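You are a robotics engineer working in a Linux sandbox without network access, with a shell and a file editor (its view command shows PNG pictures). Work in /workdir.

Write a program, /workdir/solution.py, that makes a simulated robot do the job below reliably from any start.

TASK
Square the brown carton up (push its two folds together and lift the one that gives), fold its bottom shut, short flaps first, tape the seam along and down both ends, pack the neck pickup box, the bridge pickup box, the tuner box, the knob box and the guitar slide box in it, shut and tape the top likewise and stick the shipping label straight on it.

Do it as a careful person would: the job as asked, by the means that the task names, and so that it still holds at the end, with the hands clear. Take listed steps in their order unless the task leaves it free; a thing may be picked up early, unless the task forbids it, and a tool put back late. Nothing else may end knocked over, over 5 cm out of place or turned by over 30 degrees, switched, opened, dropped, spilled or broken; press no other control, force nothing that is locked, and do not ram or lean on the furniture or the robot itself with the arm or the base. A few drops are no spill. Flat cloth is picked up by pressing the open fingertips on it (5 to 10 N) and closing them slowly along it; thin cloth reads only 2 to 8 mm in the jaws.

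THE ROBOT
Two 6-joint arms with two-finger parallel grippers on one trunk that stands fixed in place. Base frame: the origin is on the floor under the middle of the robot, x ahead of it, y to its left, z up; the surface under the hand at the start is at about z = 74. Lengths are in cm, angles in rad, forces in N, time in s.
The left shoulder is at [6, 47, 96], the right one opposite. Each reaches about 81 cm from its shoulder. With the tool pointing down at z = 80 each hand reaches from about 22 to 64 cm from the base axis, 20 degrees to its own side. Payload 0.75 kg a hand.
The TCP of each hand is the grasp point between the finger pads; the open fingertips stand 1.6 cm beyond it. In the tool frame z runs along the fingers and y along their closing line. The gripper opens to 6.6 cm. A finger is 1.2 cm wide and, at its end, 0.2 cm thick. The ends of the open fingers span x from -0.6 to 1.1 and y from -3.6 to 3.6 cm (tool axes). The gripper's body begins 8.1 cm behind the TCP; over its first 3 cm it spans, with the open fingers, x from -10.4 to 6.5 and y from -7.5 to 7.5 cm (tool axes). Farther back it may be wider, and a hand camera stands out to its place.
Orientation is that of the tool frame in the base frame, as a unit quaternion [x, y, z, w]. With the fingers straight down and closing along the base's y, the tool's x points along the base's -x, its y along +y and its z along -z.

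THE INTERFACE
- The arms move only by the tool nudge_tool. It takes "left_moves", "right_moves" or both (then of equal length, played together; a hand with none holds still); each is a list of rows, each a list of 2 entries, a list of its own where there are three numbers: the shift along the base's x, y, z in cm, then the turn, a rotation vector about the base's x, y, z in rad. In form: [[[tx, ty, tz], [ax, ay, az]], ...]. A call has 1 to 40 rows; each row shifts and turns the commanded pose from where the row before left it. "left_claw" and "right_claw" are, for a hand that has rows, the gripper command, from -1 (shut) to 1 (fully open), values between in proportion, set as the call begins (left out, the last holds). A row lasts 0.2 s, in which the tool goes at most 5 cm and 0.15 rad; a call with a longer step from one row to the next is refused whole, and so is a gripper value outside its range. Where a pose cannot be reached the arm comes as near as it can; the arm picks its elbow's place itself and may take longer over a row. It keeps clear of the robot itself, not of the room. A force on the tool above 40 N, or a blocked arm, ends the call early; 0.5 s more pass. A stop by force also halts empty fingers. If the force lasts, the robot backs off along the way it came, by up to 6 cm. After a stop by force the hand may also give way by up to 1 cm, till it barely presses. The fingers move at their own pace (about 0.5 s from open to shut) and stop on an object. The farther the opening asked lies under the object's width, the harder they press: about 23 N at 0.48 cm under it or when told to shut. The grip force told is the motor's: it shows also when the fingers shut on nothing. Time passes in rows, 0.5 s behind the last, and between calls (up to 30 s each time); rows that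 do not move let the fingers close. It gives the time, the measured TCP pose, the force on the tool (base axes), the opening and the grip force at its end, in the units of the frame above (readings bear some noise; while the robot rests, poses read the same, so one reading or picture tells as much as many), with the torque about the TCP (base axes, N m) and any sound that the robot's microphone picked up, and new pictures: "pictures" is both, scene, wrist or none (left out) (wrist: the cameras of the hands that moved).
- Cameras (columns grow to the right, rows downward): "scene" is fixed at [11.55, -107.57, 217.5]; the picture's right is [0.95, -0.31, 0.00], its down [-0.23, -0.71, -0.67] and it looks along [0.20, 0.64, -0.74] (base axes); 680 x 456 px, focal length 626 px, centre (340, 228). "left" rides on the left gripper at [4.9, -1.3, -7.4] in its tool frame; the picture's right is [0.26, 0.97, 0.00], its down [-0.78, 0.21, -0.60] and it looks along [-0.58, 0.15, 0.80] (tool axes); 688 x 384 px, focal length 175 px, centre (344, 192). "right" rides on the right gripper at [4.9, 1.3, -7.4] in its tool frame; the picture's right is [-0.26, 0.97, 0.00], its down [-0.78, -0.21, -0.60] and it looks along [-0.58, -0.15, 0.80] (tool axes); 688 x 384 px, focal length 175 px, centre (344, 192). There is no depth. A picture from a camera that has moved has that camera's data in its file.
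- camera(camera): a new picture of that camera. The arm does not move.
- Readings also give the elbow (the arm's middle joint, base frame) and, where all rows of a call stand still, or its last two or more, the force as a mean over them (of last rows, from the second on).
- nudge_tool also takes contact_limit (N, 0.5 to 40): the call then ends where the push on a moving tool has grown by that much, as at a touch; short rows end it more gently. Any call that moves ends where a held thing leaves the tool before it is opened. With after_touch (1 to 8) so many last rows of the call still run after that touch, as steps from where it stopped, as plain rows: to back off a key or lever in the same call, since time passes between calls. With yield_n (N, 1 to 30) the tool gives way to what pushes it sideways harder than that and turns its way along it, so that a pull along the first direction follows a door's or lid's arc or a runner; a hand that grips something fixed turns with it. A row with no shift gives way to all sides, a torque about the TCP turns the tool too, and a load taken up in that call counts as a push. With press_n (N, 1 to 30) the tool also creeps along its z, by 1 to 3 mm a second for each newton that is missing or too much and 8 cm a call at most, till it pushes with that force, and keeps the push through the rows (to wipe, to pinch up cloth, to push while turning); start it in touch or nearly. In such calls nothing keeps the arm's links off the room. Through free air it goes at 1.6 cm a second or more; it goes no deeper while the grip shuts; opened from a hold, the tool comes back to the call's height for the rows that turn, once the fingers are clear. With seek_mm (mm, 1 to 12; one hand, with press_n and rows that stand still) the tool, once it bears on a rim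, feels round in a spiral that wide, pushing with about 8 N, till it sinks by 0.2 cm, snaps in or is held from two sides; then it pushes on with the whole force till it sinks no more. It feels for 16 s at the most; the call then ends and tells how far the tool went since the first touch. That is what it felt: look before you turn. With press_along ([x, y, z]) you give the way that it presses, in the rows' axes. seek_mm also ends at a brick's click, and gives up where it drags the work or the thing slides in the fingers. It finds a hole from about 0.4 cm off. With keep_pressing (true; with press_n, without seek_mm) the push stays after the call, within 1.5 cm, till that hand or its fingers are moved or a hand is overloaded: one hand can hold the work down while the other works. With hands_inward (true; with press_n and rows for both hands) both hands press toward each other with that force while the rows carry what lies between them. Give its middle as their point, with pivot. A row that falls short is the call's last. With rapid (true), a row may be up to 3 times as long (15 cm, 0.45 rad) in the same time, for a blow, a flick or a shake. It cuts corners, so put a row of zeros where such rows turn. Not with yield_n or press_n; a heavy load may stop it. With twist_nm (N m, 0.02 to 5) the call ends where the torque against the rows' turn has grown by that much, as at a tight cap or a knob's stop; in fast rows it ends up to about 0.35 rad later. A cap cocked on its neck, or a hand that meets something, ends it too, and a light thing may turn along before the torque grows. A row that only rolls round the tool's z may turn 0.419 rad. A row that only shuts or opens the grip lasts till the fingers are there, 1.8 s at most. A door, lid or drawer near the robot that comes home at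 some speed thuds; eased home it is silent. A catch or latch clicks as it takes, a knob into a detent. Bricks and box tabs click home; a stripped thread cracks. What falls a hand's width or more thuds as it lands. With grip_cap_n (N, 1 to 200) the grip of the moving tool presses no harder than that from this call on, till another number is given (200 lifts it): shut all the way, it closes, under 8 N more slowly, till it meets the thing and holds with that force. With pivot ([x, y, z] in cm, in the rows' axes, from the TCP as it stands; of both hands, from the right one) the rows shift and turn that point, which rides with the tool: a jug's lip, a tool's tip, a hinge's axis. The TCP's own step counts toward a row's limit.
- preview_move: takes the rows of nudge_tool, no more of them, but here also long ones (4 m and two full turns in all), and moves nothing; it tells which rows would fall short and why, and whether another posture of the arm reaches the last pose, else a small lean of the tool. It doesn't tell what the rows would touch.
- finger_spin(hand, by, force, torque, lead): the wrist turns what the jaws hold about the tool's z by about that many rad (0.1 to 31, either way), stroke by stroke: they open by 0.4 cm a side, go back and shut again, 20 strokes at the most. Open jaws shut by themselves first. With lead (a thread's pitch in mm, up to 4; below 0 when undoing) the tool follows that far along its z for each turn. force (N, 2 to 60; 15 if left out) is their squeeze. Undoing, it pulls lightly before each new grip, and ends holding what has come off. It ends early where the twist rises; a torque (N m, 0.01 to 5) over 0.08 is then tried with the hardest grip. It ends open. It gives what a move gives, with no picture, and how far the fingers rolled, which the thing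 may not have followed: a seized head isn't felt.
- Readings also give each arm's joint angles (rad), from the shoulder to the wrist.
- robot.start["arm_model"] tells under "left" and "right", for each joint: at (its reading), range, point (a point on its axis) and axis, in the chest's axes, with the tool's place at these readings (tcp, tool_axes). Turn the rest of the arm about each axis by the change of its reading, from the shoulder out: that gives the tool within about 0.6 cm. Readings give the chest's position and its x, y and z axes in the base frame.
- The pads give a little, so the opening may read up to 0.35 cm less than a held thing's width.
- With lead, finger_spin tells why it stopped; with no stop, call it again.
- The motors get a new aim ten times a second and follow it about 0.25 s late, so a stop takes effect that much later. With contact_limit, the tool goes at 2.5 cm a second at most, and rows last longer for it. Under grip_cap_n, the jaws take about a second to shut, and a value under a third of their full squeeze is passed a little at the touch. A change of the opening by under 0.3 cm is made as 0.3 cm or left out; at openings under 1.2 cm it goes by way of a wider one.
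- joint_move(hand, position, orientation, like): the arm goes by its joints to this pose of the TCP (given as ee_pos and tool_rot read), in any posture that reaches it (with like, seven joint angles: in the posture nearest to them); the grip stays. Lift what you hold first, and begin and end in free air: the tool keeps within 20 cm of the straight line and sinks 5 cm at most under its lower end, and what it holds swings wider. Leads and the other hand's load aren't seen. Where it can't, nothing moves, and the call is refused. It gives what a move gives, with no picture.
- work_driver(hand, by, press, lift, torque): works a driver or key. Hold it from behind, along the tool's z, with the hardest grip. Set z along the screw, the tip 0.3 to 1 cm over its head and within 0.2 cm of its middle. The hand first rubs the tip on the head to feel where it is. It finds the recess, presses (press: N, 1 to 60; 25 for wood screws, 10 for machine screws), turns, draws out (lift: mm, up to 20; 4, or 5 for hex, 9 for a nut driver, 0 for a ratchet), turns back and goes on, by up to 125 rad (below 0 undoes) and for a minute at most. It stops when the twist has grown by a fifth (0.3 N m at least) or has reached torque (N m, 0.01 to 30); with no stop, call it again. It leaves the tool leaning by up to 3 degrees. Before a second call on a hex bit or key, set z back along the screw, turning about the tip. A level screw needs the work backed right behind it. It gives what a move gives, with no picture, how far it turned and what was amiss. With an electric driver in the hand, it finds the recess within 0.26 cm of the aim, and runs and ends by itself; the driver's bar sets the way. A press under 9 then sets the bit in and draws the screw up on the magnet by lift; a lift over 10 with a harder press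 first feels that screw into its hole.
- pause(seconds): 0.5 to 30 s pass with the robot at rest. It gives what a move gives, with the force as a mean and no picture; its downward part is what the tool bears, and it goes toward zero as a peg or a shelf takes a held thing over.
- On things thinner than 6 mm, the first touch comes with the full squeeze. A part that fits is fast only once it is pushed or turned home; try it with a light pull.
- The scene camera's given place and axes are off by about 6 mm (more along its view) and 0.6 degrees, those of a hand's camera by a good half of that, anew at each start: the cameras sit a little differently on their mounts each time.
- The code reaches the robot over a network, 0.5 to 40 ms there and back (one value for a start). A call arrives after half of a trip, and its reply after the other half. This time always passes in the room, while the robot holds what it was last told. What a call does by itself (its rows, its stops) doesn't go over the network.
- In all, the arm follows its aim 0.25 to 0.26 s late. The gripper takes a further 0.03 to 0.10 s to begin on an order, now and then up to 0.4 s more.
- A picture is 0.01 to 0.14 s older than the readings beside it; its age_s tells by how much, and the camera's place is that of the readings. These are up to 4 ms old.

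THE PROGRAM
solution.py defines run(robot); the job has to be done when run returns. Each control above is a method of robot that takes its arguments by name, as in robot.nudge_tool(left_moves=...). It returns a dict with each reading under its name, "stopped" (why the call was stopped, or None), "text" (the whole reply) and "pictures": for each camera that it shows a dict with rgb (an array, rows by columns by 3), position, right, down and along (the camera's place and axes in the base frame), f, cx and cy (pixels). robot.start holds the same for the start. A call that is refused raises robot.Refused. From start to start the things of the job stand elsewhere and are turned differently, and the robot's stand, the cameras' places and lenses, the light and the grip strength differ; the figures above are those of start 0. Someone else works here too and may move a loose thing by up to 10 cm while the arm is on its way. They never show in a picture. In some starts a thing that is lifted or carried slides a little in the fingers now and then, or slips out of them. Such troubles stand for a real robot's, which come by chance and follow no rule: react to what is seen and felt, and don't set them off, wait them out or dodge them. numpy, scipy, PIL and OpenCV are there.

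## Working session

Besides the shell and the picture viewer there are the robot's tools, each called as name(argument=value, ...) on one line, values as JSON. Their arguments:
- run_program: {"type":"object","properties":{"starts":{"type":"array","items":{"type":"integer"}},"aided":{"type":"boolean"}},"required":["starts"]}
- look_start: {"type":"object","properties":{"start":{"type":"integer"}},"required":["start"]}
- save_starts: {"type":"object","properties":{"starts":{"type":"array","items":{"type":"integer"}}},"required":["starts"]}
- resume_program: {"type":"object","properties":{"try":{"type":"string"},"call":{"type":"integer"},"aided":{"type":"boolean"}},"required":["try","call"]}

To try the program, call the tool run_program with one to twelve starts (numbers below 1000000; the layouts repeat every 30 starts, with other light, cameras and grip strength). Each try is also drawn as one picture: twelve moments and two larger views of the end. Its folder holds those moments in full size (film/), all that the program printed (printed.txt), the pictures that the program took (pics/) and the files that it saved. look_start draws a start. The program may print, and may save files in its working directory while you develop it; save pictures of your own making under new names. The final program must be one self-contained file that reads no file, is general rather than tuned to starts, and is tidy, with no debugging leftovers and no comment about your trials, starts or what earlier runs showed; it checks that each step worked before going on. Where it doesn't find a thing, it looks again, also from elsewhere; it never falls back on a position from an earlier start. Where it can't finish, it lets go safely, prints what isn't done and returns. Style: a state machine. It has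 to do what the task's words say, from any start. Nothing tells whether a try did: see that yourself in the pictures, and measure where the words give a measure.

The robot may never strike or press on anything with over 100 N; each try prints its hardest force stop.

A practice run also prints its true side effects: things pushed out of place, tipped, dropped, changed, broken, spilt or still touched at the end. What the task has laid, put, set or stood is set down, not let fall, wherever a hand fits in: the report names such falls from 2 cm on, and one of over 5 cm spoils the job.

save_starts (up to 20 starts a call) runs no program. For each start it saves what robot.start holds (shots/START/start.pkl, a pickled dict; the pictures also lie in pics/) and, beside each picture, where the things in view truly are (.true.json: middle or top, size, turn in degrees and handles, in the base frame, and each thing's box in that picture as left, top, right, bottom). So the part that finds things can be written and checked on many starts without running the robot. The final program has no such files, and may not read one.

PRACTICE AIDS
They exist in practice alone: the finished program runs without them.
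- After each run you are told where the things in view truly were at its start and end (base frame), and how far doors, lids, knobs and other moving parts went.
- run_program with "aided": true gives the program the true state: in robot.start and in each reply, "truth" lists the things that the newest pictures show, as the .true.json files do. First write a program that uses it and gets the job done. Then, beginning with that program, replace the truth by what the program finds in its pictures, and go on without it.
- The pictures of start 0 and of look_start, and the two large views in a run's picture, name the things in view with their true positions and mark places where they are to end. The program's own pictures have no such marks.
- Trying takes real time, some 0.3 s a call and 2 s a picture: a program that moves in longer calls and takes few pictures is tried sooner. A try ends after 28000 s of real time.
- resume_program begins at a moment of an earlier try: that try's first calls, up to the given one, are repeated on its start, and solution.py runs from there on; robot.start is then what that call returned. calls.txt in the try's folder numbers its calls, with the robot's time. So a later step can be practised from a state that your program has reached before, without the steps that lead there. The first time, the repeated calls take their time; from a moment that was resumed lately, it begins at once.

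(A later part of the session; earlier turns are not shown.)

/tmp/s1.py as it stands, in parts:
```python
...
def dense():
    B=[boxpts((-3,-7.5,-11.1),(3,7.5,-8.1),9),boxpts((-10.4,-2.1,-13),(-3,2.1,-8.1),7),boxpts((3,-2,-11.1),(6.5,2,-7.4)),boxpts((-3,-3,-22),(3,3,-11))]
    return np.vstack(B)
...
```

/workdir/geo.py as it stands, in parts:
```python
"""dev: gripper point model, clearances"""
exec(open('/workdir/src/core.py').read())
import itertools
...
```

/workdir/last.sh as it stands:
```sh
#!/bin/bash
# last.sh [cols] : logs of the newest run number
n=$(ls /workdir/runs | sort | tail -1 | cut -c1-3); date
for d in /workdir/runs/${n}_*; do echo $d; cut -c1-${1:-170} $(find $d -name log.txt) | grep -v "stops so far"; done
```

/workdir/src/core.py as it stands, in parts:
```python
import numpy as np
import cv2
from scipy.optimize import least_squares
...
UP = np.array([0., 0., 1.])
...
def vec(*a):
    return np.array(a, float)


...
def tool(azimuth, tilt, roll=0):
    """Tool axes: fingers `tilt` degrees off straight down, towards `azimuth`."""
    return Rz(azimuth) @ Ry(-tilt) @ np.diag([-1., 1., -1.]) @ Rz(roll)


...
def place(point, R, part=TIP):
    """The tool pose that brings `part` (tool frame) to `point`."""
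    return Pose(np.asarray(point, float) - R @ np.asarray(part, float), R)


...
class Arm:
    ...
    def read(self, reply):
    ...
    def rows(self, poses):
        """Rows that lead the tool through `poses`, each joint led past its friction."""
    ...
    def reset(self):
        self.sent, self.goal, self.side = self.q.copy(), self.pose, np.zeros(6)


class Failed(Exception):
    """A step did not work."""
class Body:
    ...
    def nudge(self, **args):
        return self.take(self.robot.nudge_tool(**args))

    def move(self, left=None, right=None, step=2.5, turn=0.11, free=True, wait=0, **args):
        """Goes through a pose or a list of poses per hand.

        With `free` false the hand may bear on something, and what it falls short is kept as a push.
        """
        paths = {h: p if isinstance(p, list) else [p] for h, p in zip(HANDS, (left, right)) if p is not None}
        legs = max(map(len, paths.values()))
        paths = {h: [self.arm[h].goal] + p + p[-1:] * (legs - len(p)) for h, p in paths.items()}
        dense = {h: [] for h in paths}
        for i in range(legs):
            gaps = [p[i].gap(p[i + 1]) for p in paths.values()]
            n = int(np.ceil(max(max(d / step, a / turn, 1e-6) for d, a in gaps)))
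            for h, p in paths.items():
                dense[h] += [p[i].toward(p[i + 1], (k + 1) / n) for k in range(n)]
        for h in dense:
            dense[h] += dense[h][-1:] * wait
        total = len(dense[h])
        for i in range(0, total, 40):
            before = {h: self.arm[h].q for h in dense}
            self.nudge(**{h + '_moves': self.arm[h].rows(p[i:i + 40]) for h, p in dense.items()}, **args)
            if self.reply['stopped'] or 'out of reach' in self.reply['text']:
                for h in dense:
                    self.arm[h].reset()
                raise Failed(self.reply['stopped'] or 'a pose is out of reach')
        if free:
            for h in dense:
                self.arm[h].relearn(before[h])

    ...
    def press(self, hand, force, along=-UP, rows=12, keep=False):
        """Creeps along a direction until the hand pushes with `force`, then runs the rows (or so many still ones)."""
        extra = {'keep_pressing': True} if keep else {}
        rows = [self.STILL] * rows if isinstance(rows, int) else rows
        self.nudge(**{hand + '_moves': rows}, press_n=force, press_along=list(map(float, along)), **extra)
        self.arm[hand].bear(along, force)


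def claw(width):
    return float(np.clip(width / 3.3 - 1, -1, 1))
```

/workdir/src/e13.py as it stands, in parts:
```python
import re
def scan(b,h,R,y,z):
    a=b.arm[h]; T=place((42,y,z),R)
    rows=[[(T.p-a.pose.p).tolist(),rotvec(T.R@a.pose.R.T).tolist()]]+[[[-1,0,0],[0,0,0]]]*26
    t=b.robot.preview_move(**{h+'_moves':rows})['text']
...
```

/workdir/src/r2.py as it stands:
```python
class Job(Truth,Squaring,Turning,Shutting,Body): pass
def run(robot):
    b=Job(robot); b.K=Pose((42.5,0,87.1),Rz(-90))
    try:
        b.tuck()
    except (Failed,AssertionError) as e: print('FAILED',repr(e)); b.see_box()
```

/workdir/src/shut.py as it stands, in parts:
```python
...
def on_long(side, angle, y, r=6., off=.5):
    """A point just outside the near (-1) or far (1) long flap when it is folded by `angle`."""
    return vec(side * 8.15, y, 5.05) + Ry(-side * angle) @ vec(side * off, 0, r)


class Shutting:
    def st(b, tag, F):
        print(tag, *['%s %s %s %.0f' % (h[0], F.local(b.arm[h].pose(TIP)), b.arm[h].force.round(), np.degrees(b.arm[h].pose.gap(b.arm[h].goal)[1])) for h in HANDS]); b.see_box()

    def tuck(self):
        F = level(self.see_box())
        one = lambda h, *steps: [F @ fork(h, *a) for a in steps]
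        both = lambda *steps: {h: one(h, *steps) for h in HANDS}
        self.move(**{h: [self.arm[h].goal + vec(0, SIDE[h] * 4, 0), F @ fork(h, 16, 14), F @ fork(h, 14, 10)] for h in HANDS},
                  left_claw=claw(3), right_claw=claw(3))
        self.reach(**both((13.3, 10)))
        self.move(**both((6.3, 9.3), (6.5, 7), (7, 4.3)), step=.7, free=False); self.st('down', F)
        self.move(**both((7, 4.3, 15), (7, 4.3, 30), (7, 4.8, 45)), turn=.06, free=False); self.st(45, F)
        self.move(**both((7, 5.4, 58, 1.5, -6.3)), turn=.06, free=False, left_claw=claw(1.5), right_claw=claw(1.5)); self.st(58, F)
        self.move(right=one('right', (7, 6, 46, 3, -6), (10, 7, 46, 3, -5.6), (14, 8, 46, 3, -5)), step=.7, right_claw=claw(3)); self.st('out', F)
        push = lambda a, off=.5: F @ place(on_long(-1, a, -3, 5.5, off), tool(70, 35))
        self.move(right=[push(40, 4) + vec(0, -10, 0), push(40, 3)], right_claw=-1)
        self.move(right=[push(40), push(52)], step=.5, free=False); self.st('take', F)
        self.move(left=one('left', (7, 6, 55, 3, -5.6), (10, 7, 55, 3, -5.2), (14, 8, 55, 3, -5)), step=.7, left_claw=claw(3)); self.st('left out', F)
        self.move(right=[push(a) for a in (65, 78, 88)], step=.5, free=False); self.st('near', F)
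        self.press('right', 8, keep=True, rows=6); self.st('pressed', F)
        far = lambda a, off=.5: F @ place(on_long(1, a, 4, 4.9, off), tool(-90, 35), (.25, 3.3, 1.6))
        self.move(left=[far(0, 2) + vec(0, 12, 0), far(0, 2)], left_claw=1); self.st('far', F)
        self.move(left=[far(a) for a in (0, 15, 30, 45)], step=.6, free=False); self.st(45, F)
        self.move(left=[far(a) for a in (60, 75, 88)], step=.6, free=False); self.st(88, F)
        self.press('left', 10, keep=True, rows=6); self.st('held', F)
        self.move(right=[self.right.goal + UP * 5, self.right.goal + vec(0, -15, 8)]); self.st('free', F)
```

```bash
cd /workdir && python3 - <<'EOF'
s=open('/workdir/src/core.py').read()
old=s[s.index("        total = len(dense[h])\n"):s.index("        if free:\n            for h in dense:")]
new='''        done = 0
        while done < len(dense[h]):
            before = {h: self.arm[h].q for h in dense}
            self.nudge(**{h + '_moves': self.arm[h].rows(p[done:done + 40]) for h, p in dense.items()}, **args)
            why = self.reply['stopped'] or 'out of reach' in self.reply['text'] and 'a pose is out of reach'
            if not why:
                done += 40
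                continue
            for h in dense:
                self.arm[h].reset()
            if holding or 'left the tool' not in why:
                raise Failed(why)
            done += int(re.search(r'row (\\d+)', why).group(1))
'''
s=s.replace(old,new).replace("free=True, wait=0, **args):","free=True, wait=0, holding=False, **args):").replace("import numpy as np\n","import re\n\nimport numpy as np\n",1)
open('/workdir/src/core.py','w').write(s)
s=open('/workdir/src/shut.py').read()
s=s.replace("(6.5, 7), (7, 4.3)), step=.7","(6.5, 7), (7, 3.8)), step=.7")
s=s.replace("both((7, 4.3, 15), (7, 4.3, 30), (7, 4.8, 45)), turn=.06, free=False); self.st(45, F)","both((7, 3.6, 15), (7, 3.5, 30)), turn=.06, free=False); self.st(30, F)")
s=s.replace("both((7, 5.4, 58, 1.5, -6.3)), turn=.06, free=False, left_claw=claw(1.5), right_claw=claw(1.5))","both((7, 3.8, 45, 2.2), (7, 4.4, 58, 2.2)), turn=.06, free=False, left_claw=claw(2.2), right_claw=claw(2.2))")
s=s.replace("(7, 6, 46, 3, -6), (10, 7, 46, 3, -5.6)","(7, 5.6, 46, 3, -5.8), (10, 6.6, 46, 3, -5.4)")
open('/workdir/src/shut.py','w').write(s)
EOF
./mk.sh src/square.py src/truth.py src/roll.py src/shut.py src/r2.py; python3 mock.py 7 r
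```

```text
mock: fast joint right ['tuck:546', 'move:244'] [ 35.14 -17.04  92.57] [ 0.8   0.27  1.67 -0.01  1.2   0.8 ]
mock ok 19 calls 45 s
```

resume_program(try="050_start7", call=71, aided=true)

```text
start 7: the program ran to its end; ended at 161 s after 33 calls; force stops 0; side effects: ship carton front bottom is still touched; picture: runs/057_start7/film.png
truly, at the start (base frame, cm): neck pickup box middle [34.3, 33.8, 75.8], turned -113.0 degrees; brown carton inside top [44.3, 14.0, 82.3], turned -90.0 degrees; bridge pickup box middle [49.5, 39.4, 75.8], turned 130.0 degrees; tuner box middle [37.9, 51.3, 75.7], turned 65.0 degrees; knob box middle [52.6, 52.6, 75.3], turned -135.0 degrees; guitar slide box middle [56.0, -43.1, 75.5], turned 74.0 degrees; shipping label middle [59.3, 38.0, 81.5], turned -90.0 degrees; brown carton back bottom flap middle [39.7, -2.0, 75.1], turned to 0.0 degrees (shut 90.0, open 0.0); brown carton right bottom flap middle [40.1, -5.0, 74.5], turned to -0.0 degrees (shut 90.0, open 0.0); brown carton front bottom flap middle [39.7, 14.0, 74.2], turned to 0.0 degrees (shut 90.0, open 0.0); brown carton left bottom flap middle [40.1, 17.0, 74.8], turned to 0.0 degrees (shut 90.0, open 0.0); brown carton back wall middle [48.8, -2.0, 75.1], turned to 178.0 degrees (shut 90.0, open 0.0); brown carton right wall middle [48.8, -5.0, 74.5], turned to 2.0 degrees (shut 90.0, open 0.0); brown carton left wall middle [48.8, 17.0, 74.8], turned to 2.0 degrees (shut 90.0, open 0.0); brown carton back top flap middle [57.9, -2.0, 75.1], turned to 0.0 degrees (shut 90.0, open 0.0); brown carton right top flap middle [57.5, -5.0, 74.5], turned to -0.0 degrees (shut 90.0, open 0.0)
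truly, at the end (base frame, cm): brown carton middle [44.5, 5.2, 87.1], turned -90.0 degrees; neck pickup box middle [34.3, 33.8, 75.8], turned -113.0 degrees; brown carton inside top [52.7, 5.2, 91.6], turned -90.0 degrees; bridge pickup box middle [49.5, 39.4, 75.8], turned 130.0 degrees; tuner box middle [37.9, 51.3, 75.7], turned 65.0 degrees; knob box middle [52.6, 52.6, 75.3], turned -135.0 degrees; guitar slide box middle [56.0, -43.1, 75.5], turned 74.0 degrees; shipping label middle [59.3, 38.0, 81.5], turned -90.0 degrees; brown carton front bottom flap middle [45.7, 5.2, 96.1], turned to 17.0 degrees (shut 90.0, open 0.0); brown carton left bottom flap middle [52.5, 12.0, 92.0], turned to 88.0 degrees (shut 90.0, open 0.0); brown carton right bottom flap middle [52.8, -2.4, 93.0], turned to 73.5 degrees (shut 90.0, open 0.0); brown carton left wall middle [52.7, 16.0, 87.1], turned to 87.5 degrees (shut 90.0, open 0.0); brown carton right wall middle [52.7, -6.3, 87.1], turned to 87.5 degrees (shut 90.0, open 0.0); brown carton front top flap middle [44.7, 5.2, 78.0], turned to 2.9 degrees (shut 90.0, open 0.0); brown carton back bottom flap middle [60.8, 4.5, 96.3], turned to 0.0 degrees (shut 90.0, open 0.0); brown carton back wall middle [60.9, 4.5, 87.1], turned to 92.5 degrees (shut 90.0, open 0.0)
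truly, parts that move: brown carton back bottom flap turns from 90 (shut) to 0 (open) degrees: 0 at the start, 0 to 0 on the way, 0 at the end; brown carton right bottom flap turns from 90 (shut) to 0 (open) degrees: -0 at the start, -8.9 to 107.4 on the way, 73.5 at the end; brown carton front bottom flap turns from 90 (shut) to 0 (open) degrees: 0 at the start, 0 to 41 on the way, 17 at the end; brown carton left bottom flap turns from 90 (shut) to 0 (open) degrees: 0 at the start, -8 to 105.8 on the way, 88 at the end; brown carton back wall turns from 90 (shut) to 0 (open) degrees: 178 at the start, 90.7 to 178 on the way, 92.5 at the end; brown carton right wall turns from 90 (shut) to 0 (open) degrees: 2 at the start, 2 to 89.3 on the way, 87.5 at the end; brown carton left wall turns from 90 (shut) to 0 (open) degrees: 2 at the start, 2 to 89.3 on the way, 87.5 at the end; brown carton back top flap turns from 90 (shut) to 0 (open) degrees: 0 at the start, 0 to 0 on the way, 0 at the end
```

```bash
cd /workdir && ./last.sh
```

```text
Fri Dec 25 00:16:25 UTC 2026
/workdir/runs/057_start7
BOX t 114.5 [42.51 -0.03 87.12] u [-0.01 -1.    0.  ] v [ 0. -0. -1.] bw=91 lbf=-8 lw=89 rbf=-9 rw=89
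down l [-7.78  6.89  4.47] [ 1. -1.  8.] 1 r [-7.94 -6.77  4.46] [1. 2. 7.] 1
BOX t 126.5 [41.94  0.14 87.14] u [-0.03 -1.   -0.  ] v [ 0.  0. -1.] ftf=5 lbf=103 lw=88 rbf=104 rw=88
30 l [-7.66  6.81  4.95] [-8.  4.  5.] 3 r [-7.66 -6.73  4.93] [-6. -2.  4.] 2
BOX t 129.0 [42.35  0.14 87.14] u [-0.03 -1.    0.  ] v [-0.  0. -1.] fbf=17 lbf=106 lw=88 rbf=107 rw=88
58 l [-6.83  6.75  6.46] [-8.  4.  9.] 2 r [-6.88 -6.72  6.46] [-7. -4.  9.] 2
BOX t 131.3 [42.8   0.05 87.14] u [-0.03 -1.   -0.  ] v [-0.  0. -1.] fbf=41 lbf=88 lw=89 rbf=85 rw=89
out l [-6.77  6.79  6.49] [-2.  1.  9.] 2 r [ -6.08 -14.09   9.09] [10.  4. -4.] 0
BOX t 134.9 [42.91  0.04 87.11] u [-0.03 -1.    0.  ] v [-0. -0. -1.] bw=91 fbf=41 lbf=88 lw=89 rbf=85 rw=89
take l [-6.74  6.82  6.49] [-2.  0.  9.] 2 r [-4.93 -2.48  9.05] [-8. -7.  4.] 1
BOX t 140.3 [43.17  0.07 87.11] u [-0.02 -1.   -0.  ] v [-0.  0. -1.] bw=92 fbf=41 lbf=89 lw=88 rbf=84 rw=88
left out l [-5.85 14.1   9.38] [ 6. -4. -3.] 0 r [-4.22 -2.83  8.75] [-4. -3.  2.] 0
BOX t 144.2 [44.72  5.8  88.05] u [ 0.07 -1.    0.  ] v [-0.12 -0.01 -0.99] fbf=21 lbf=88 lw=88 rbf=77 rw=88
near l [-5.69 14.37  9.35] [ 5. -2. -3.] 1 r [-3.12 -2.8   5.56] [-2. -0.  4.] 1
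BOX t 146.8 [45.98  6.44 87.82] u [ 0.17 -0.98  0.  ] v [-0.1  -0.02 -0.99] fbf=20 lbf=88 lw=88 rbf=76 rw=88
pressed l [-5.7  14.41  9.34] [ 4. -3. -5.] 0 r [-3.09 -2.77  4.73] [-1.  1.  6.] 0
BOX t 148.6 [46.33  6.67 87.8 ] u [ 0.18 -0.98 -0.02] v [-0.06  0.01 -1.  ] fbf=20 lbf=88 lw=88 rbf=76 rw=88
far l [6.75 3.97 9.76] [-12.   9.  -4.] 0 r [-2.75 -3.16  2.96] [1. 1. 3.] 1
BOX t 151.9 [53.21  4.9  87.12] u [-0.01 -1.   -0.  ] v [-0.  0. -1.] bw=92 fbf=20 lbf=88 lw=88 rbf=76 rw=88
45 l [1.76 4.09 8.6 ] [13. -9.  0.] 1 r [-2.78 -3.2   2.73] [-1. -1.  3.] 1
BOX t 154.8 [53.22  4.92 87.13] u [-0.01 -1.   -0.  ] v [ 0.  0. -1.] fbf=20 lbf=88 lw=88 rbf=76 rw=88
88 l [0.28 4.25 6.45] [10. -7.  3.] 1 r [-2.78 -3.21  2.69] [-1. -0.  3.] 1
BOX t 157.0 [52.82  4.92 87.26] u [-0.01 -1.   -0.  ] v [ 0.01  0.   -1.  ] fbf=16 lbf=88 lw=88 rbf=73 rw=88
held l [0.55 4.11 6.44] [ 7. -3. 13.] 0 r [-2.8  -3.21  2.66] [-1. -1.  2.] 1
BOX t 158.7 [52.71  4.88 87.13] u [-0.01 -1.   -0.  ] v [ 0.  0. -1.] fbf=17 ftf=3 lbf=88 lw=88 rbf=73 rw=88
free l [0.58 4.1  6.44] [ 5. -2. 12.] 0 r [ -2.26 -18.07  10.71] [ 8.  6. -1.] 0
BOX t 161.1 [52.7   4.85 87.12] u [-0.02 -1.   -0.  ] v [-0.  0. -1.] bw=92 fbf=17 ftf=3 lbf=88 lw=88 rbf=74 rw=88
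```

```bash
cd /workdir && python3 - <<'EOF'
s=open('/workdir/src/shut.py').read()
i=s.index("        self.move(**both((7, 3.6, 15)")
s=s[:i]+'''        self.move(**both((7, 3.6, 15), (7, 3.6, 28)), turn=.06, free=False); self.st(30, F)
        self.move(**both((7, 3.8, 38, 1.5), (7, 4.2, 47, 1.5)), turn=.05, free=False, left_claw=claw(1.5), right_claw=claw(1.5)); self.st(47, F)
        self.move(right=one('right', (7, 5.6, 38, 3, -5.8), (10, 6.6, 38, 3, -5.4), (14, 8, 38, 3, -5)), step=.7, right_claw=claw(3)); self.st('out', F)
        self.press('left', 8, keep=True, rows=5); self.st('anchor', F)
        far = lambda a, off=.5, r=6.3: F @ place(on_long(1, a, 0, r, off), tool(75, 42))
        self.move(right=[far(0, 2) + vec(-8, -16, 3), far(0, 2) + vec(0, -14, 0), far(0, 2)], right_claw=-1); self.st('far', F)
        self.move(right=[far(a) for a in (0, 15, 30)], step=.6, free=False); self.st(30, F)
        self.move(right=[far(a, r=6) for a in (45, 60)], step=.6, free=False); self.st(60, F)
        self.move(right=[far(a, r=5.5) for a in (75, 88)], step=.6, free=False); self.st(88, F)
        self.press('right', 12, keep=True, rows=6); self.st('pressed', F)
        self.move(left=one('left', (7, 6, 30, 4, -5.6), (7, 6.2, 20, 4, -5.2), (14, 8, 20, 4, -5.2)), step=.7, left_claw=claw(4)); self.st('left out', F)
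        near = lambda a, off=.5: F @ place(on_long(-1, a, 5, 4.9, off), tool(-90, 35), (.25, -3.3, 1.6))
        self.move(left=[near(10, 2) + vec(0, 10, 0), near(10, 2)], left_claw=1); self.st('near', F)
        self.move(left=[near(a) for a in (15, 30, 45)], step=.6, free=False); self.st(45, F)
        self.move(left=[near(a) for a in (60, 75, 88)], step=.6, free=False); self.st(88, F)
        self.press('left', 10, keep=True, rows=6); self.st('held', F)
        self.move(right=[self.right.goal + UP * 5, self.right.goal + vec(0, -15, 8)]); self.st('free', F)
'''
open('/workdir/src/shut.py','w').write(s)
EOF
./mk.sh src/square.py src/truth.py src/roll.py src/shut.py src/r2.py; python3 mock.py 7 r
```

```text
mock: fast joint right ['tuck:546', 'move:244'] [ 35.14 -17.04  92.57] [ 0.8   0.27  1.67 -0.01  1.2   0.8 ]
mock ok 21 calls 47 s
```

resume_program(try="050_start7", call=71, aided=true)

```text
start 7: the program ran to its end; ended at 142 s after 20 calls; force stops 0; side effects: ship carton is still touched; ship carton left bottom is still touched; ship carton back bottom is still touched; ship carton front bottom is still touched; picture: runs/058_start7/film.png
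truly, at the start (base frame, cm): neck pickup box middle [34.3, 33.8, 75.8], turned -113.0 degrees; brown carton inside top [44.3, 14.0, 82.3], turned -90.0 degrees; bridge pickup box middle [49.5, 39.4, 75.8], turned 130.0 degrees; tuner box middle [37.9, 51.3, 75.7], turned 65.0 degrees; knob box middle [52.6, 52.6, 75.3], turned -135.0 degrees; guitar slide box middle [56.0, -43.1, 75.5], turned 74.0 degrees; shipping label middle [59.3, 38.0, 81.5], turned -90.0 degrees; brown carton back bottom flap middle [39.7, -2.0, 75.1], turned to 0.0 degrees (shut 90.0, open 0.0); brown carton right bottom flap middle [40.1, -5.0, 74.5], turned to -0.0 degrees (shut 90.0, open 0.0); brown carton front bottom flap middle [39.7, 14.0, 74.2], turned to 0.0 degrees (shut 90.0, open 0.0); brown carton left bottom flap middle [40.1, 17.0, 74.8], turned to 0.0 degrees (shut 90.0, open 0.0); brown carton back wall middle [48.8, -2.0, 75.1], turned to 178.0 degrees (shut 90.0, open 0.0); brown carton right wall middle [48.8, -5.0, 74.5], turned to 2.0 degrees (shut 90.0, open 0.0); brown carton left wall middle [48.8, 17.0, 74.8], turned to 2.0 degrees (shut 90.0, open 0.0); brown carton back top flap middle [57.9, -2.0, 75.1], turned to 0.0 degrees (shut 90.0, open 0.0); brown carton right top flap middle [57.5, -5.0, 74.5], turned to -0.0 degrees (shut 90.0, open 0.0)
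truly, at the end (base frame, cm): brown carton middle [38.4, 0.6, 87.8], turned -77.0 degrees; neck pickup box middle [34.3, 33.8, 75.8], turned -113.0 degrees; brown carton inside top [46.3, 2.6, 92.2], turned -77.0 degrees; bridge pickup box middle [49.5, 39.4, 75.8], turned 130.0 degrees; tuner box middle [37.9, 51.3, 75.7], turned 65.0 degrees; knob box middle [52.6, 52.6, 75.3], turned -135.0 degrees; guitar slide box middle [56.0, -43.1, 75.5], turned 74.0 degrees; shipping label middle [59.3, 38.0, 81.5], turned -90.0 degrees; brown carton left bottom flap middle [44.8, 9.5, 91.7], turned to 93.7 degrees (shut 90.0, open 0.0); brown carton front bottom flap middle [40.8, 1.6, 96.0], turned to 38.9 degrees (shut 90.0, open 0.0); brown carton left wall middle [44.0, 13.2, 87.1], turned to 89.3 degrees (shut 90.0, open 0.0); brown carton back bottom flap middle [54.2, 4.5, 96.9], turned to 1.7 degrees (shut 90.0, open 0.0); brown carton right bottom flap middle [47.9, -4.3, 93.2], turned to 85.3 degrees (shut 90.0, open 0.0); brown carton right wall middle [48.8, -8.6, 88.5], turned to 89.3 degrees (shut 90.0, open 0.0); brown carton back wall middle [54.4, 4.0, 87.7], turned to 90.7 degrees (shut 90.0, open 0.0); brown carton left top flap middle [44.1, 12.6, 78.3], turned to 0.0 degrees (shut 90.0, open 0.0)
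truly, parts that move: brown carton back bottom flap turns from 90 (shut) to 0 (open) degrees: 0 at the start, 0 to 1.9 on the way, 1.7 at the end; brown carton right bottom flap turns from 90 (shut) to 0 (open) degrees: -0 at the start, -8.9 to 101.1 on the way, 85.3 at the end; brown carton front bottom flap turns from 90 (shut) to 0 (open) degrees: 0 at the start, 0 to 38.9 on the way, 38.9 at the end; brown carton left bottom flap turns from 90 (shut) to 0 (open) degrees: 0 at the start, -8 to 107.2 on the way, 93.7 at the end; brown carton back wall turns from 90 (shut) to 0 (open) degrees: 178 at the start, 90.7 to 178 on the way, 90.7 at the end; brown carton right wall turns from 90 (shut) to 0 (open) degrees: 2 at the start, 2 to 89.3 on the way, 89.3 at the end; brown carton left wall turns from 90 (shut) to 0 (open) degrees: 2 at the start, 2 to 89.3 on the way, 89.3 at the end; brown carton back top flap turns from 90 (shut) to 0 (open) degrees: 0 at the start, 0 to 0 on the way, 0 at the end
```

```bash
cd /workdir && ./last.sh
```

```text
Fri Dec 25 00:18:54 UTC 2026
/workdir/runs/058_start7
BOX t 114.5 [42.51 -0.03 87.12] u [-0.01 -1.    0.  ] v [ 0. -0. -1.] bw=91 lbf=-8 lw=89 rbf=-9 rw=89
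down l [-7.96  6.74  4.49] [ 0. -1.  8.] 1 r [-7.7  -6.75  4.8 ] [1. 2. 6.] 2
BOX t 126.2 [41.96 -0.28 87.14] u [-0.02 -1.    0.  ] v [-0.  0. -1.] ftf=4 lbf=104 lw=89 rbf=98 rw=89
30 l [-7.95  6.65  4.93] [-8.  5.  4.] 2 r [-7.55 -6.72  5.22] [-6. -4.  3.] 2
BOX t 128.6 [42.49 -0.28 87.14] u [-0.01 -1.    0.  ] v [-0.  0. -1.] fbf=14 lbf=107 lw=89 rbf=101 rw=89
47 l [-7.19  6.56  5.62] [-9.  3.  7.] 1 r [-6.82 -6.71  5.71] [-8. -4.  4.] 2
BOX t 131.2 [43.41 -0.44 87.11] u [-0.02 -1.    0.  ] v [-0. -0. -1.] fbf=34 lbf=92 lw=89 rbf=92 rw=89
out l [-7.09  6.58  5.6 ] [-5.  2.  6.] 1 r [ -6.08 -13.85   9.38] [ 9.  5. -4.] 0
BOX t 134.8 [43.52 -0.43 87.1 ] u [-0.02 -1.   -0.  ] v [-0.  0. -1.] fbf=35 ftf=-2 lbf=91 lw=88 rbf=83 rw=88
anchor l [-7.07  6.57  5.58] [-4.  4. 11.] 0 r [ -6.11 -13.87   9.4 ] [ 9.  5. -3.] 0
BOX t 136.3 [43.52 -0.43 87.1 ] u [-0.02 -1.   -0.  ] v [-0.  0. -1.] fbf=35 ftf=-2 lbf=91 lw=88 rbf=83 rw=88
far l [-5.73  7.47  5.59] [-4.  7. 12.] 2 r [15.07 -5.2  12.63] [ -6. -18.   6.] 0
BOX t 140.2 [46.48  2.26 87.73] u [ 0.22 -0.97  0.06] v [ 0.01 -0.06 -1.  ] bbf=2 bw=91 fbf=39 lbf=94 lw=89 rbf=85 rw=89
STOP stopped in row 5 (right hand): the arm was blocked (hand on something outside); the comman
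FAILED Failed('stopped in row 5 (right hand): the arm was blocked (hand on something outside); the commanded pose is now the measured one')
BOX t 141.8 [46.41  2.3  87.77] u [ 0.21 -0.97  0.06] v [ 0.01 -0.06 -1.  ] bbf=2 bw=91 fbf=39 lbf=94 lw=89 rbf=85 rw=89
```

```bash
cd /workdir; ls; ls src; cat src/core.py
```

```text
__pycache__
c.py
cat2.py
geo.py
last.sh
log.txt
mk.sh
mock.py
mont.py
pics
runs
shots
solution.py
src
start0
tab.py
top.py
util.py
core.py
dev.py
e1.py
e10.py
e11.py
e12.py
e13.py
e14.py
e15.py
e16.py
e2.py
e3.py
e4.py
e5.py
e6.py
e7.py
e8.py
e9.py
gunx.py
r1.py
r2.py
roll.py
shut.py
square.py
truth.py
xbase.py
xkin.py
import re

import numpy as np
import cv2
from scipy.optimize import least_squares
from scipy.spatial.transform import Rotation

HANDS = ('left', 'right')
UP = np.array([0., 0., 1.])
TABLE = 74.0


# ---------------------------------------------------------------- geometry

def rot(v):
    return Rotation.from_rotvec(v).as_matrix()


def rotvec(R):
    return Rotation.from_matrix(R).as_rotvec()


def Rx(deg):
    return rot([np.radians(deg), 0, 0])


def Ry(deg):
    return rot([0, np.radians(deg), 0])


def Rz(deg):
    return rot([0, 0, np.radians(deg)])


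def vec(*a):
    return np.array(a, float)


def unit(v):
    return np.asarray(v, float) / np.linalg.norm(v)


def heading(v):
    return np.degrees(np.arctan2(v[1], v[0]))


def wrap(deg, period=360):
    return (deg + period / 2) % period - period / 2


class Pose:
    """A rigid frame: a point p and the axes R."""

    def __init__(self, p=(0, 0, 0), R=np.eye(3)):
        self.p, self.R = np.array(p, float), np.array(R, float)

    def __matmul__(self, other):
        return Pose(self.p + self.R @ other.p, self.R @ other.R)

    def __call__(self, *x):
        return np.asarray(x[0] if len(x) == 1 else x, float) @ self.R.T + self.p

    def __add__(self, shift):
        return Pose(self.p + shift, self.R)

    def __sub__(self, shift):
        return Pose(self.p - shift, self.R)

    def inv(self):
        return Pose(-self.R.T @ self.p, self.R.T)

    def local(self, x):
        return (np.asarray(x, float) - self.p) @ self.R

    def toward(self, other, t):
        return Pose(self.p + t * (other.p - self.p), rot(t * rotvec(other.R @ self.R.T)) @ self.R)

    def gap(self, other):
        """Distance in cm and angle in rad to another pose."""
        return np.linalg.norm(other.p - self.p), np.linalg.norm(rotvec(other.R @ self.R.T))

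    @property
    def yaw(self):
        return heading(self.R[:, 0])


def tool(azimuth, tilt, roll=0):
    """Tool axes: fingers `tilt` degrees off straight down, towards `azimuth`."""
    return Rz(azimuth) @ Ry(-tilt) @ np.diag([-1., 1., -1.]) @ Rz(roll)


TIP = vec(0.25, 0, 1.6)


def place(point, R, part=TIP):
    """The tool pose that brings `part` (tool frame) to `point`."""
    return Pose(np.asarray(point, float) - R @ np.asarray(part, float), R)


# ---------------------------------------------------------------- the arms

class Arm:
    """Kinematics of one arm, and the play that friction leaves in its joints."""
    UPPER, FORE, HAND, BEND = 30.59, 30.0, 19.98, 0.1965
    LOW = vec(-3.054, -1.815, 0.035, -3.054, -1.83, -3.054)
    HIGH = vec(3.054, 1.2217, 3.106, 3.054, 2.199, 3.054)

    def __init__(self, name):
        self.name = name
        self.shoulder = vec(6, 47 if name == 'left' else -47, 96)
        self.signs = vec(-1, 1, 1, -1, 1, -1) if name == 'left' else np.ones(6)
        self.q = self.sent = self.pose = self.goal = None

    def read(self, reply):
        self.pose = Pose(reply[self.name + '_ee_pos'],
                         Rotation.from_quat(reply[self.name + '_tool_rot']).as_matrix())
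        told = np.delete(reply[self.name + '_joint angles'], 2) * self.signs
        q = self.joints(self.pose, told)
        self.q = told if q is None else q
        self.width = reply[self.name + '_grip_width']
        self.force = np.array(reply[self.name + '_wrist_force'])

    def forward(self, q):
        a, b, base = q[1] + self.BEND, q[1] + q[2], rot([0, 0, q[0]])
        wrist = self.shoulder + base @ (self.UPPER * vec(np.sin(a), 0, np.cos(a))
                                        + self.FORE * vec(np.sin(b), 0, np.cos(b)))
        R = base @ rot([0, b, 0]) @ rot([0, 0, q[3]]) @ rot([0, q[4], 0]) @ rot([0, 0, q[5]])
        return Pose(wrist + self.HAND * R[:, 2], R)

    def joints(self, pose, near=None):
        """Joint angles for a pose (the wrist posture closest to `near`), or None."""
        w = pose.p - self.HAND * pose.R[:, 2] - self.shoulder
        c = (w @ w - self.UPPER ** 2 - self.FORE ** 2) / (2 * self.UPPER * self.FORE)
        if abs(c) > 1:
            return None
        yaw, e = np.arctan2(w[1], w[0]), np.arccos(c)
        a = np.arctan2(np.hypot(w[0], w[1]), w[2]) - np.arctan2(self.FORE * np.sin(e), self.UPPER + self.FORE * c)
        M = (rot([0, 0, yaw]) @ rot([0, a + e, 0])).T @ pose.R
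        q = vec(yaw, a - self.BEND, e + self.BEND, np.arctan2(M[1, 2], M[0, 2]),
                np.arccos(np.clip(M[2, 2], -1, 1)), np.arctan2(M[2, 1], -M[2, 0]))
        if near is None:
            return q
        flipped = q * [1, 1, 1, 1, -1, 1] + [0, 0, 0, np.pi, 0, np.pi]
        both = [near + wrap(x - near, 2 * np.pi) for x in (q, flipped)]
        return min(both, key=lambda x: np.abs(x - near).sum())

    def margin(self, pose):
        """How far (rad) the nearest joint is from its limit; negative out of reach."""
        q = self.joints(pose)
        if q is None:
            return -1.
        return min((q - self.LOW).min(), (self.HIGH - q).min(), q[2] - self.BEND - 0.25)

    def play(self, q):
        """Per joint: the sag under gravity and half the width of the friction band."""
        a = np.sin(q[1] + self.BEND)
        return vec(0, 22 * a - 6, 4, 0, 2, 0) * 1e-3, vec(3, 7 + 9.5 * abs(a), 7, 3, 3, 3) * 1e-3

    def rows(self, poses):
        """Rows that lead the tool through `poses`, each joint led past its friction."""
        sag, band = self.play(self.q)
        q = anchor = self.joints(self.goal, self.q)
        side = np.clip((self.sent + sag - q) / band, -1, 1)
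        last, rows = self.forward(self.sent), []
        for pose in poses:
            q = self.joints(pose, q)
            if q is None:
                raise Failed('the %s hand cannot reach %s' % (self.name, pose.p.round()))
            moved = np.abs(q - anchor) > 0.002
            side = np.where(moved, np.sign(q - anchor), side)
            anchor = np.where(moved, q, anchor)
            sag, band = self.play(q)
            self.sent = q - sag + side * band
            aim = self.forward(self.sent)
            rows.append([(aim.p - last.p).tolist(), rotvec(aim.R @ last.R.T).tolist()])
            last = aim
        self.goal, self.side = poses[-1], side
        return rows

    def relearn(self, before):
        """After a free move: explain the pose reached by the friction band alone."""
        sag, band = self.play(self.q)
        slid = (self.q - before) * self.side > 0.004
        inside = np.clip((self.sent + sag - self.q) / band, -0.8, 0.8)
        self.sent = self.q - sag + band * np.where(slid, self.side, inside)
        self.goal = self.pose

    def bear(self, along, force):
        """After a press: the command lies beyond the friction band, in the pressing direction."""
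        sag, band = self.play(self.q)
        J = np.array([self.forward(self.q + 1e-3 * e).p - self.forward(self.q).p for e in np.eye(6)]) * 10
        torque = J @ unit(along) * force
        self.side = np.clip(torque / 0.5, -1, 1)
        self.sent, self.goal = self.q - sag + band * self.side, self.pose

    def reset(self):
        self.sent, self.goal, self.side = self.q.copy(), self.pose, np.zeros(6)


class Failed(Exception):
    """A step did not work."""


class Body:
    """Both arms, moved by target poses."""
    STILL = [[0, 0, 0], [0, 0, 0]]

    def __init__(self, robot):
        self.robot = robot
        self.arm = {h: Arm(h) for h in HANDS}
        self.left, self.right = self.arm['left'], self.arm['right']
        self.take(robot.start)
        for arm in self.arm.values():
            arm.reset()

    def take(self, reply):
        self.reply = reply
        for arm in self.arm.values():
            arm.read(reply)
        return reply

    def nudge(self, **args):
        return self.take(self.robot.nudge_tool(**args))

    def move(self, left=None, right=None, step=2.5, turn=0.11, free=True, wait=0, holding=False, **args):
        """Goes through a pose or a list of poses per hand.

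        With `free` false the hand may bear on something, and what it falls short is kept as a push.
        """
        paths = {h: p if isinstance(p, list) else [p] for h, p in zip(HANDS, (left, right)) if p is not None}
        legs = max(map(len, paths.values()))
        paths = {h: [self.arm[h].goal] + p + p[-1:] * (legs - len(p)) for h, p in paths.items()}
        dense = {h: [] for h in paths}
        for i in range(legs):
            gaps = [p[i].gap(p[i + 1]) for p in paths.values()]
            n = int(np.ceil(max(max(d / step, a / turn, 1e-6) for d, a in gaps)))
            for h, p in paths.items():
                dense[h] += [p[i].toward(p[i + 1], (k + 1) / n) for k in range(n)]
        for h in dense:
            dense[h] += dense[h][-1:] * wait
        done = 0
        while done < len(dense[h]):
            before = {h: self.arm[h].q for h in dense}
            self.nudge(**{h + '_moves': self.arm[h].rows(p[done:done + 40]) for h, p in dense.items()}, **args)
            why = self.reply['stopped'] or 'out of reach' in self.reply['text'] and 'a pose is out of reach'
            if not why:
                done += 40
                continue
            for h in dense:
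                self.arm[h].reset()
            if holding or 'left the tool' not in why:
                raise Failed(why)
            done += int(re.search(r'row (\d+)', why).group(1))
        if free:
            for h in dense:
                self.arm[h].relearn(before[h])

    def reach(self, left=None, right=None, tolerance=0.2, tries=3, **args):
        """A free move, corrected until the hands are within `tolerance` of their last poses."""
        self.move(left, right, **args)
        ends = {h: p[-1] if isinstance(p, list) else p for h, p in zip(HANDS, (left, right)) if p is not None}
        for _ in range(tries):
            off = {h: p for h, p in ends.items() if np.any(np.array(self.arm[h].pose.gap(p)) > [tolerance, 0.025])}
            if not off:
                break
            self.move(**off)

    def travel(self, height, left=None, right=None, **args):
        """Up to `height` (of the fingertips), across by the joints, and down to the poses."""
        paths = {}
        for h, end in zip(HANDS, (left, right)):
            if end is None:
                continue
            arm = self.arm[h]
            a, b = (p + UP * max(0, height - p(TIP)[2]) for p in (arm.goal, end))
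            qa, qb = arm.joints(a, arm.q), arm.joints(b)
            if qa is None or qb is None:
                raise Failed('the %s hand cannot reach %s' % (h, end.p.round()))
            across = [arm.forward(qa + (qb - qa) * t) for t in np.linspace(0, 1, 7)]
            paths[h] = [p + UP * max(0, height - p(TIP)[2]) for p in across] + [end]
        self.move(step=4, turn=0.13, **paths, **args)

    def grip(self, wait=4, **claws):
        """Sets the openings (cm; 0 shuts) of the named hands, which stay where they are."""
        args = {k: claws.pop(k) for k in list(claws) if k not in HANDS}
        for h, width in claws.items():
            args[h + '_claw'] = claw(width)
            args[h + '_moves'] = [self.STILL] * wait
        self.nudge(**args)

    def press(self, hand, force, along=-UP, rows=12, keep=False):
        """Creeps along a direction until the hand pushes with `force`, then runs the rows (or so many still ones)."""
        extra = {'keep_pressing': True} if keep else {}
        rows = [self.STILL] * rows if isinstance(rows, int) else rows
        self.nudge(**{hand + '_moves': rows}, press_n=force, press_along=list(map(float, along)), **extra)
        self.arm[hand].bear(along, force)


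def claw(width):
    return float(np.clip(width / 3.3 - 1, -1, 1))
```

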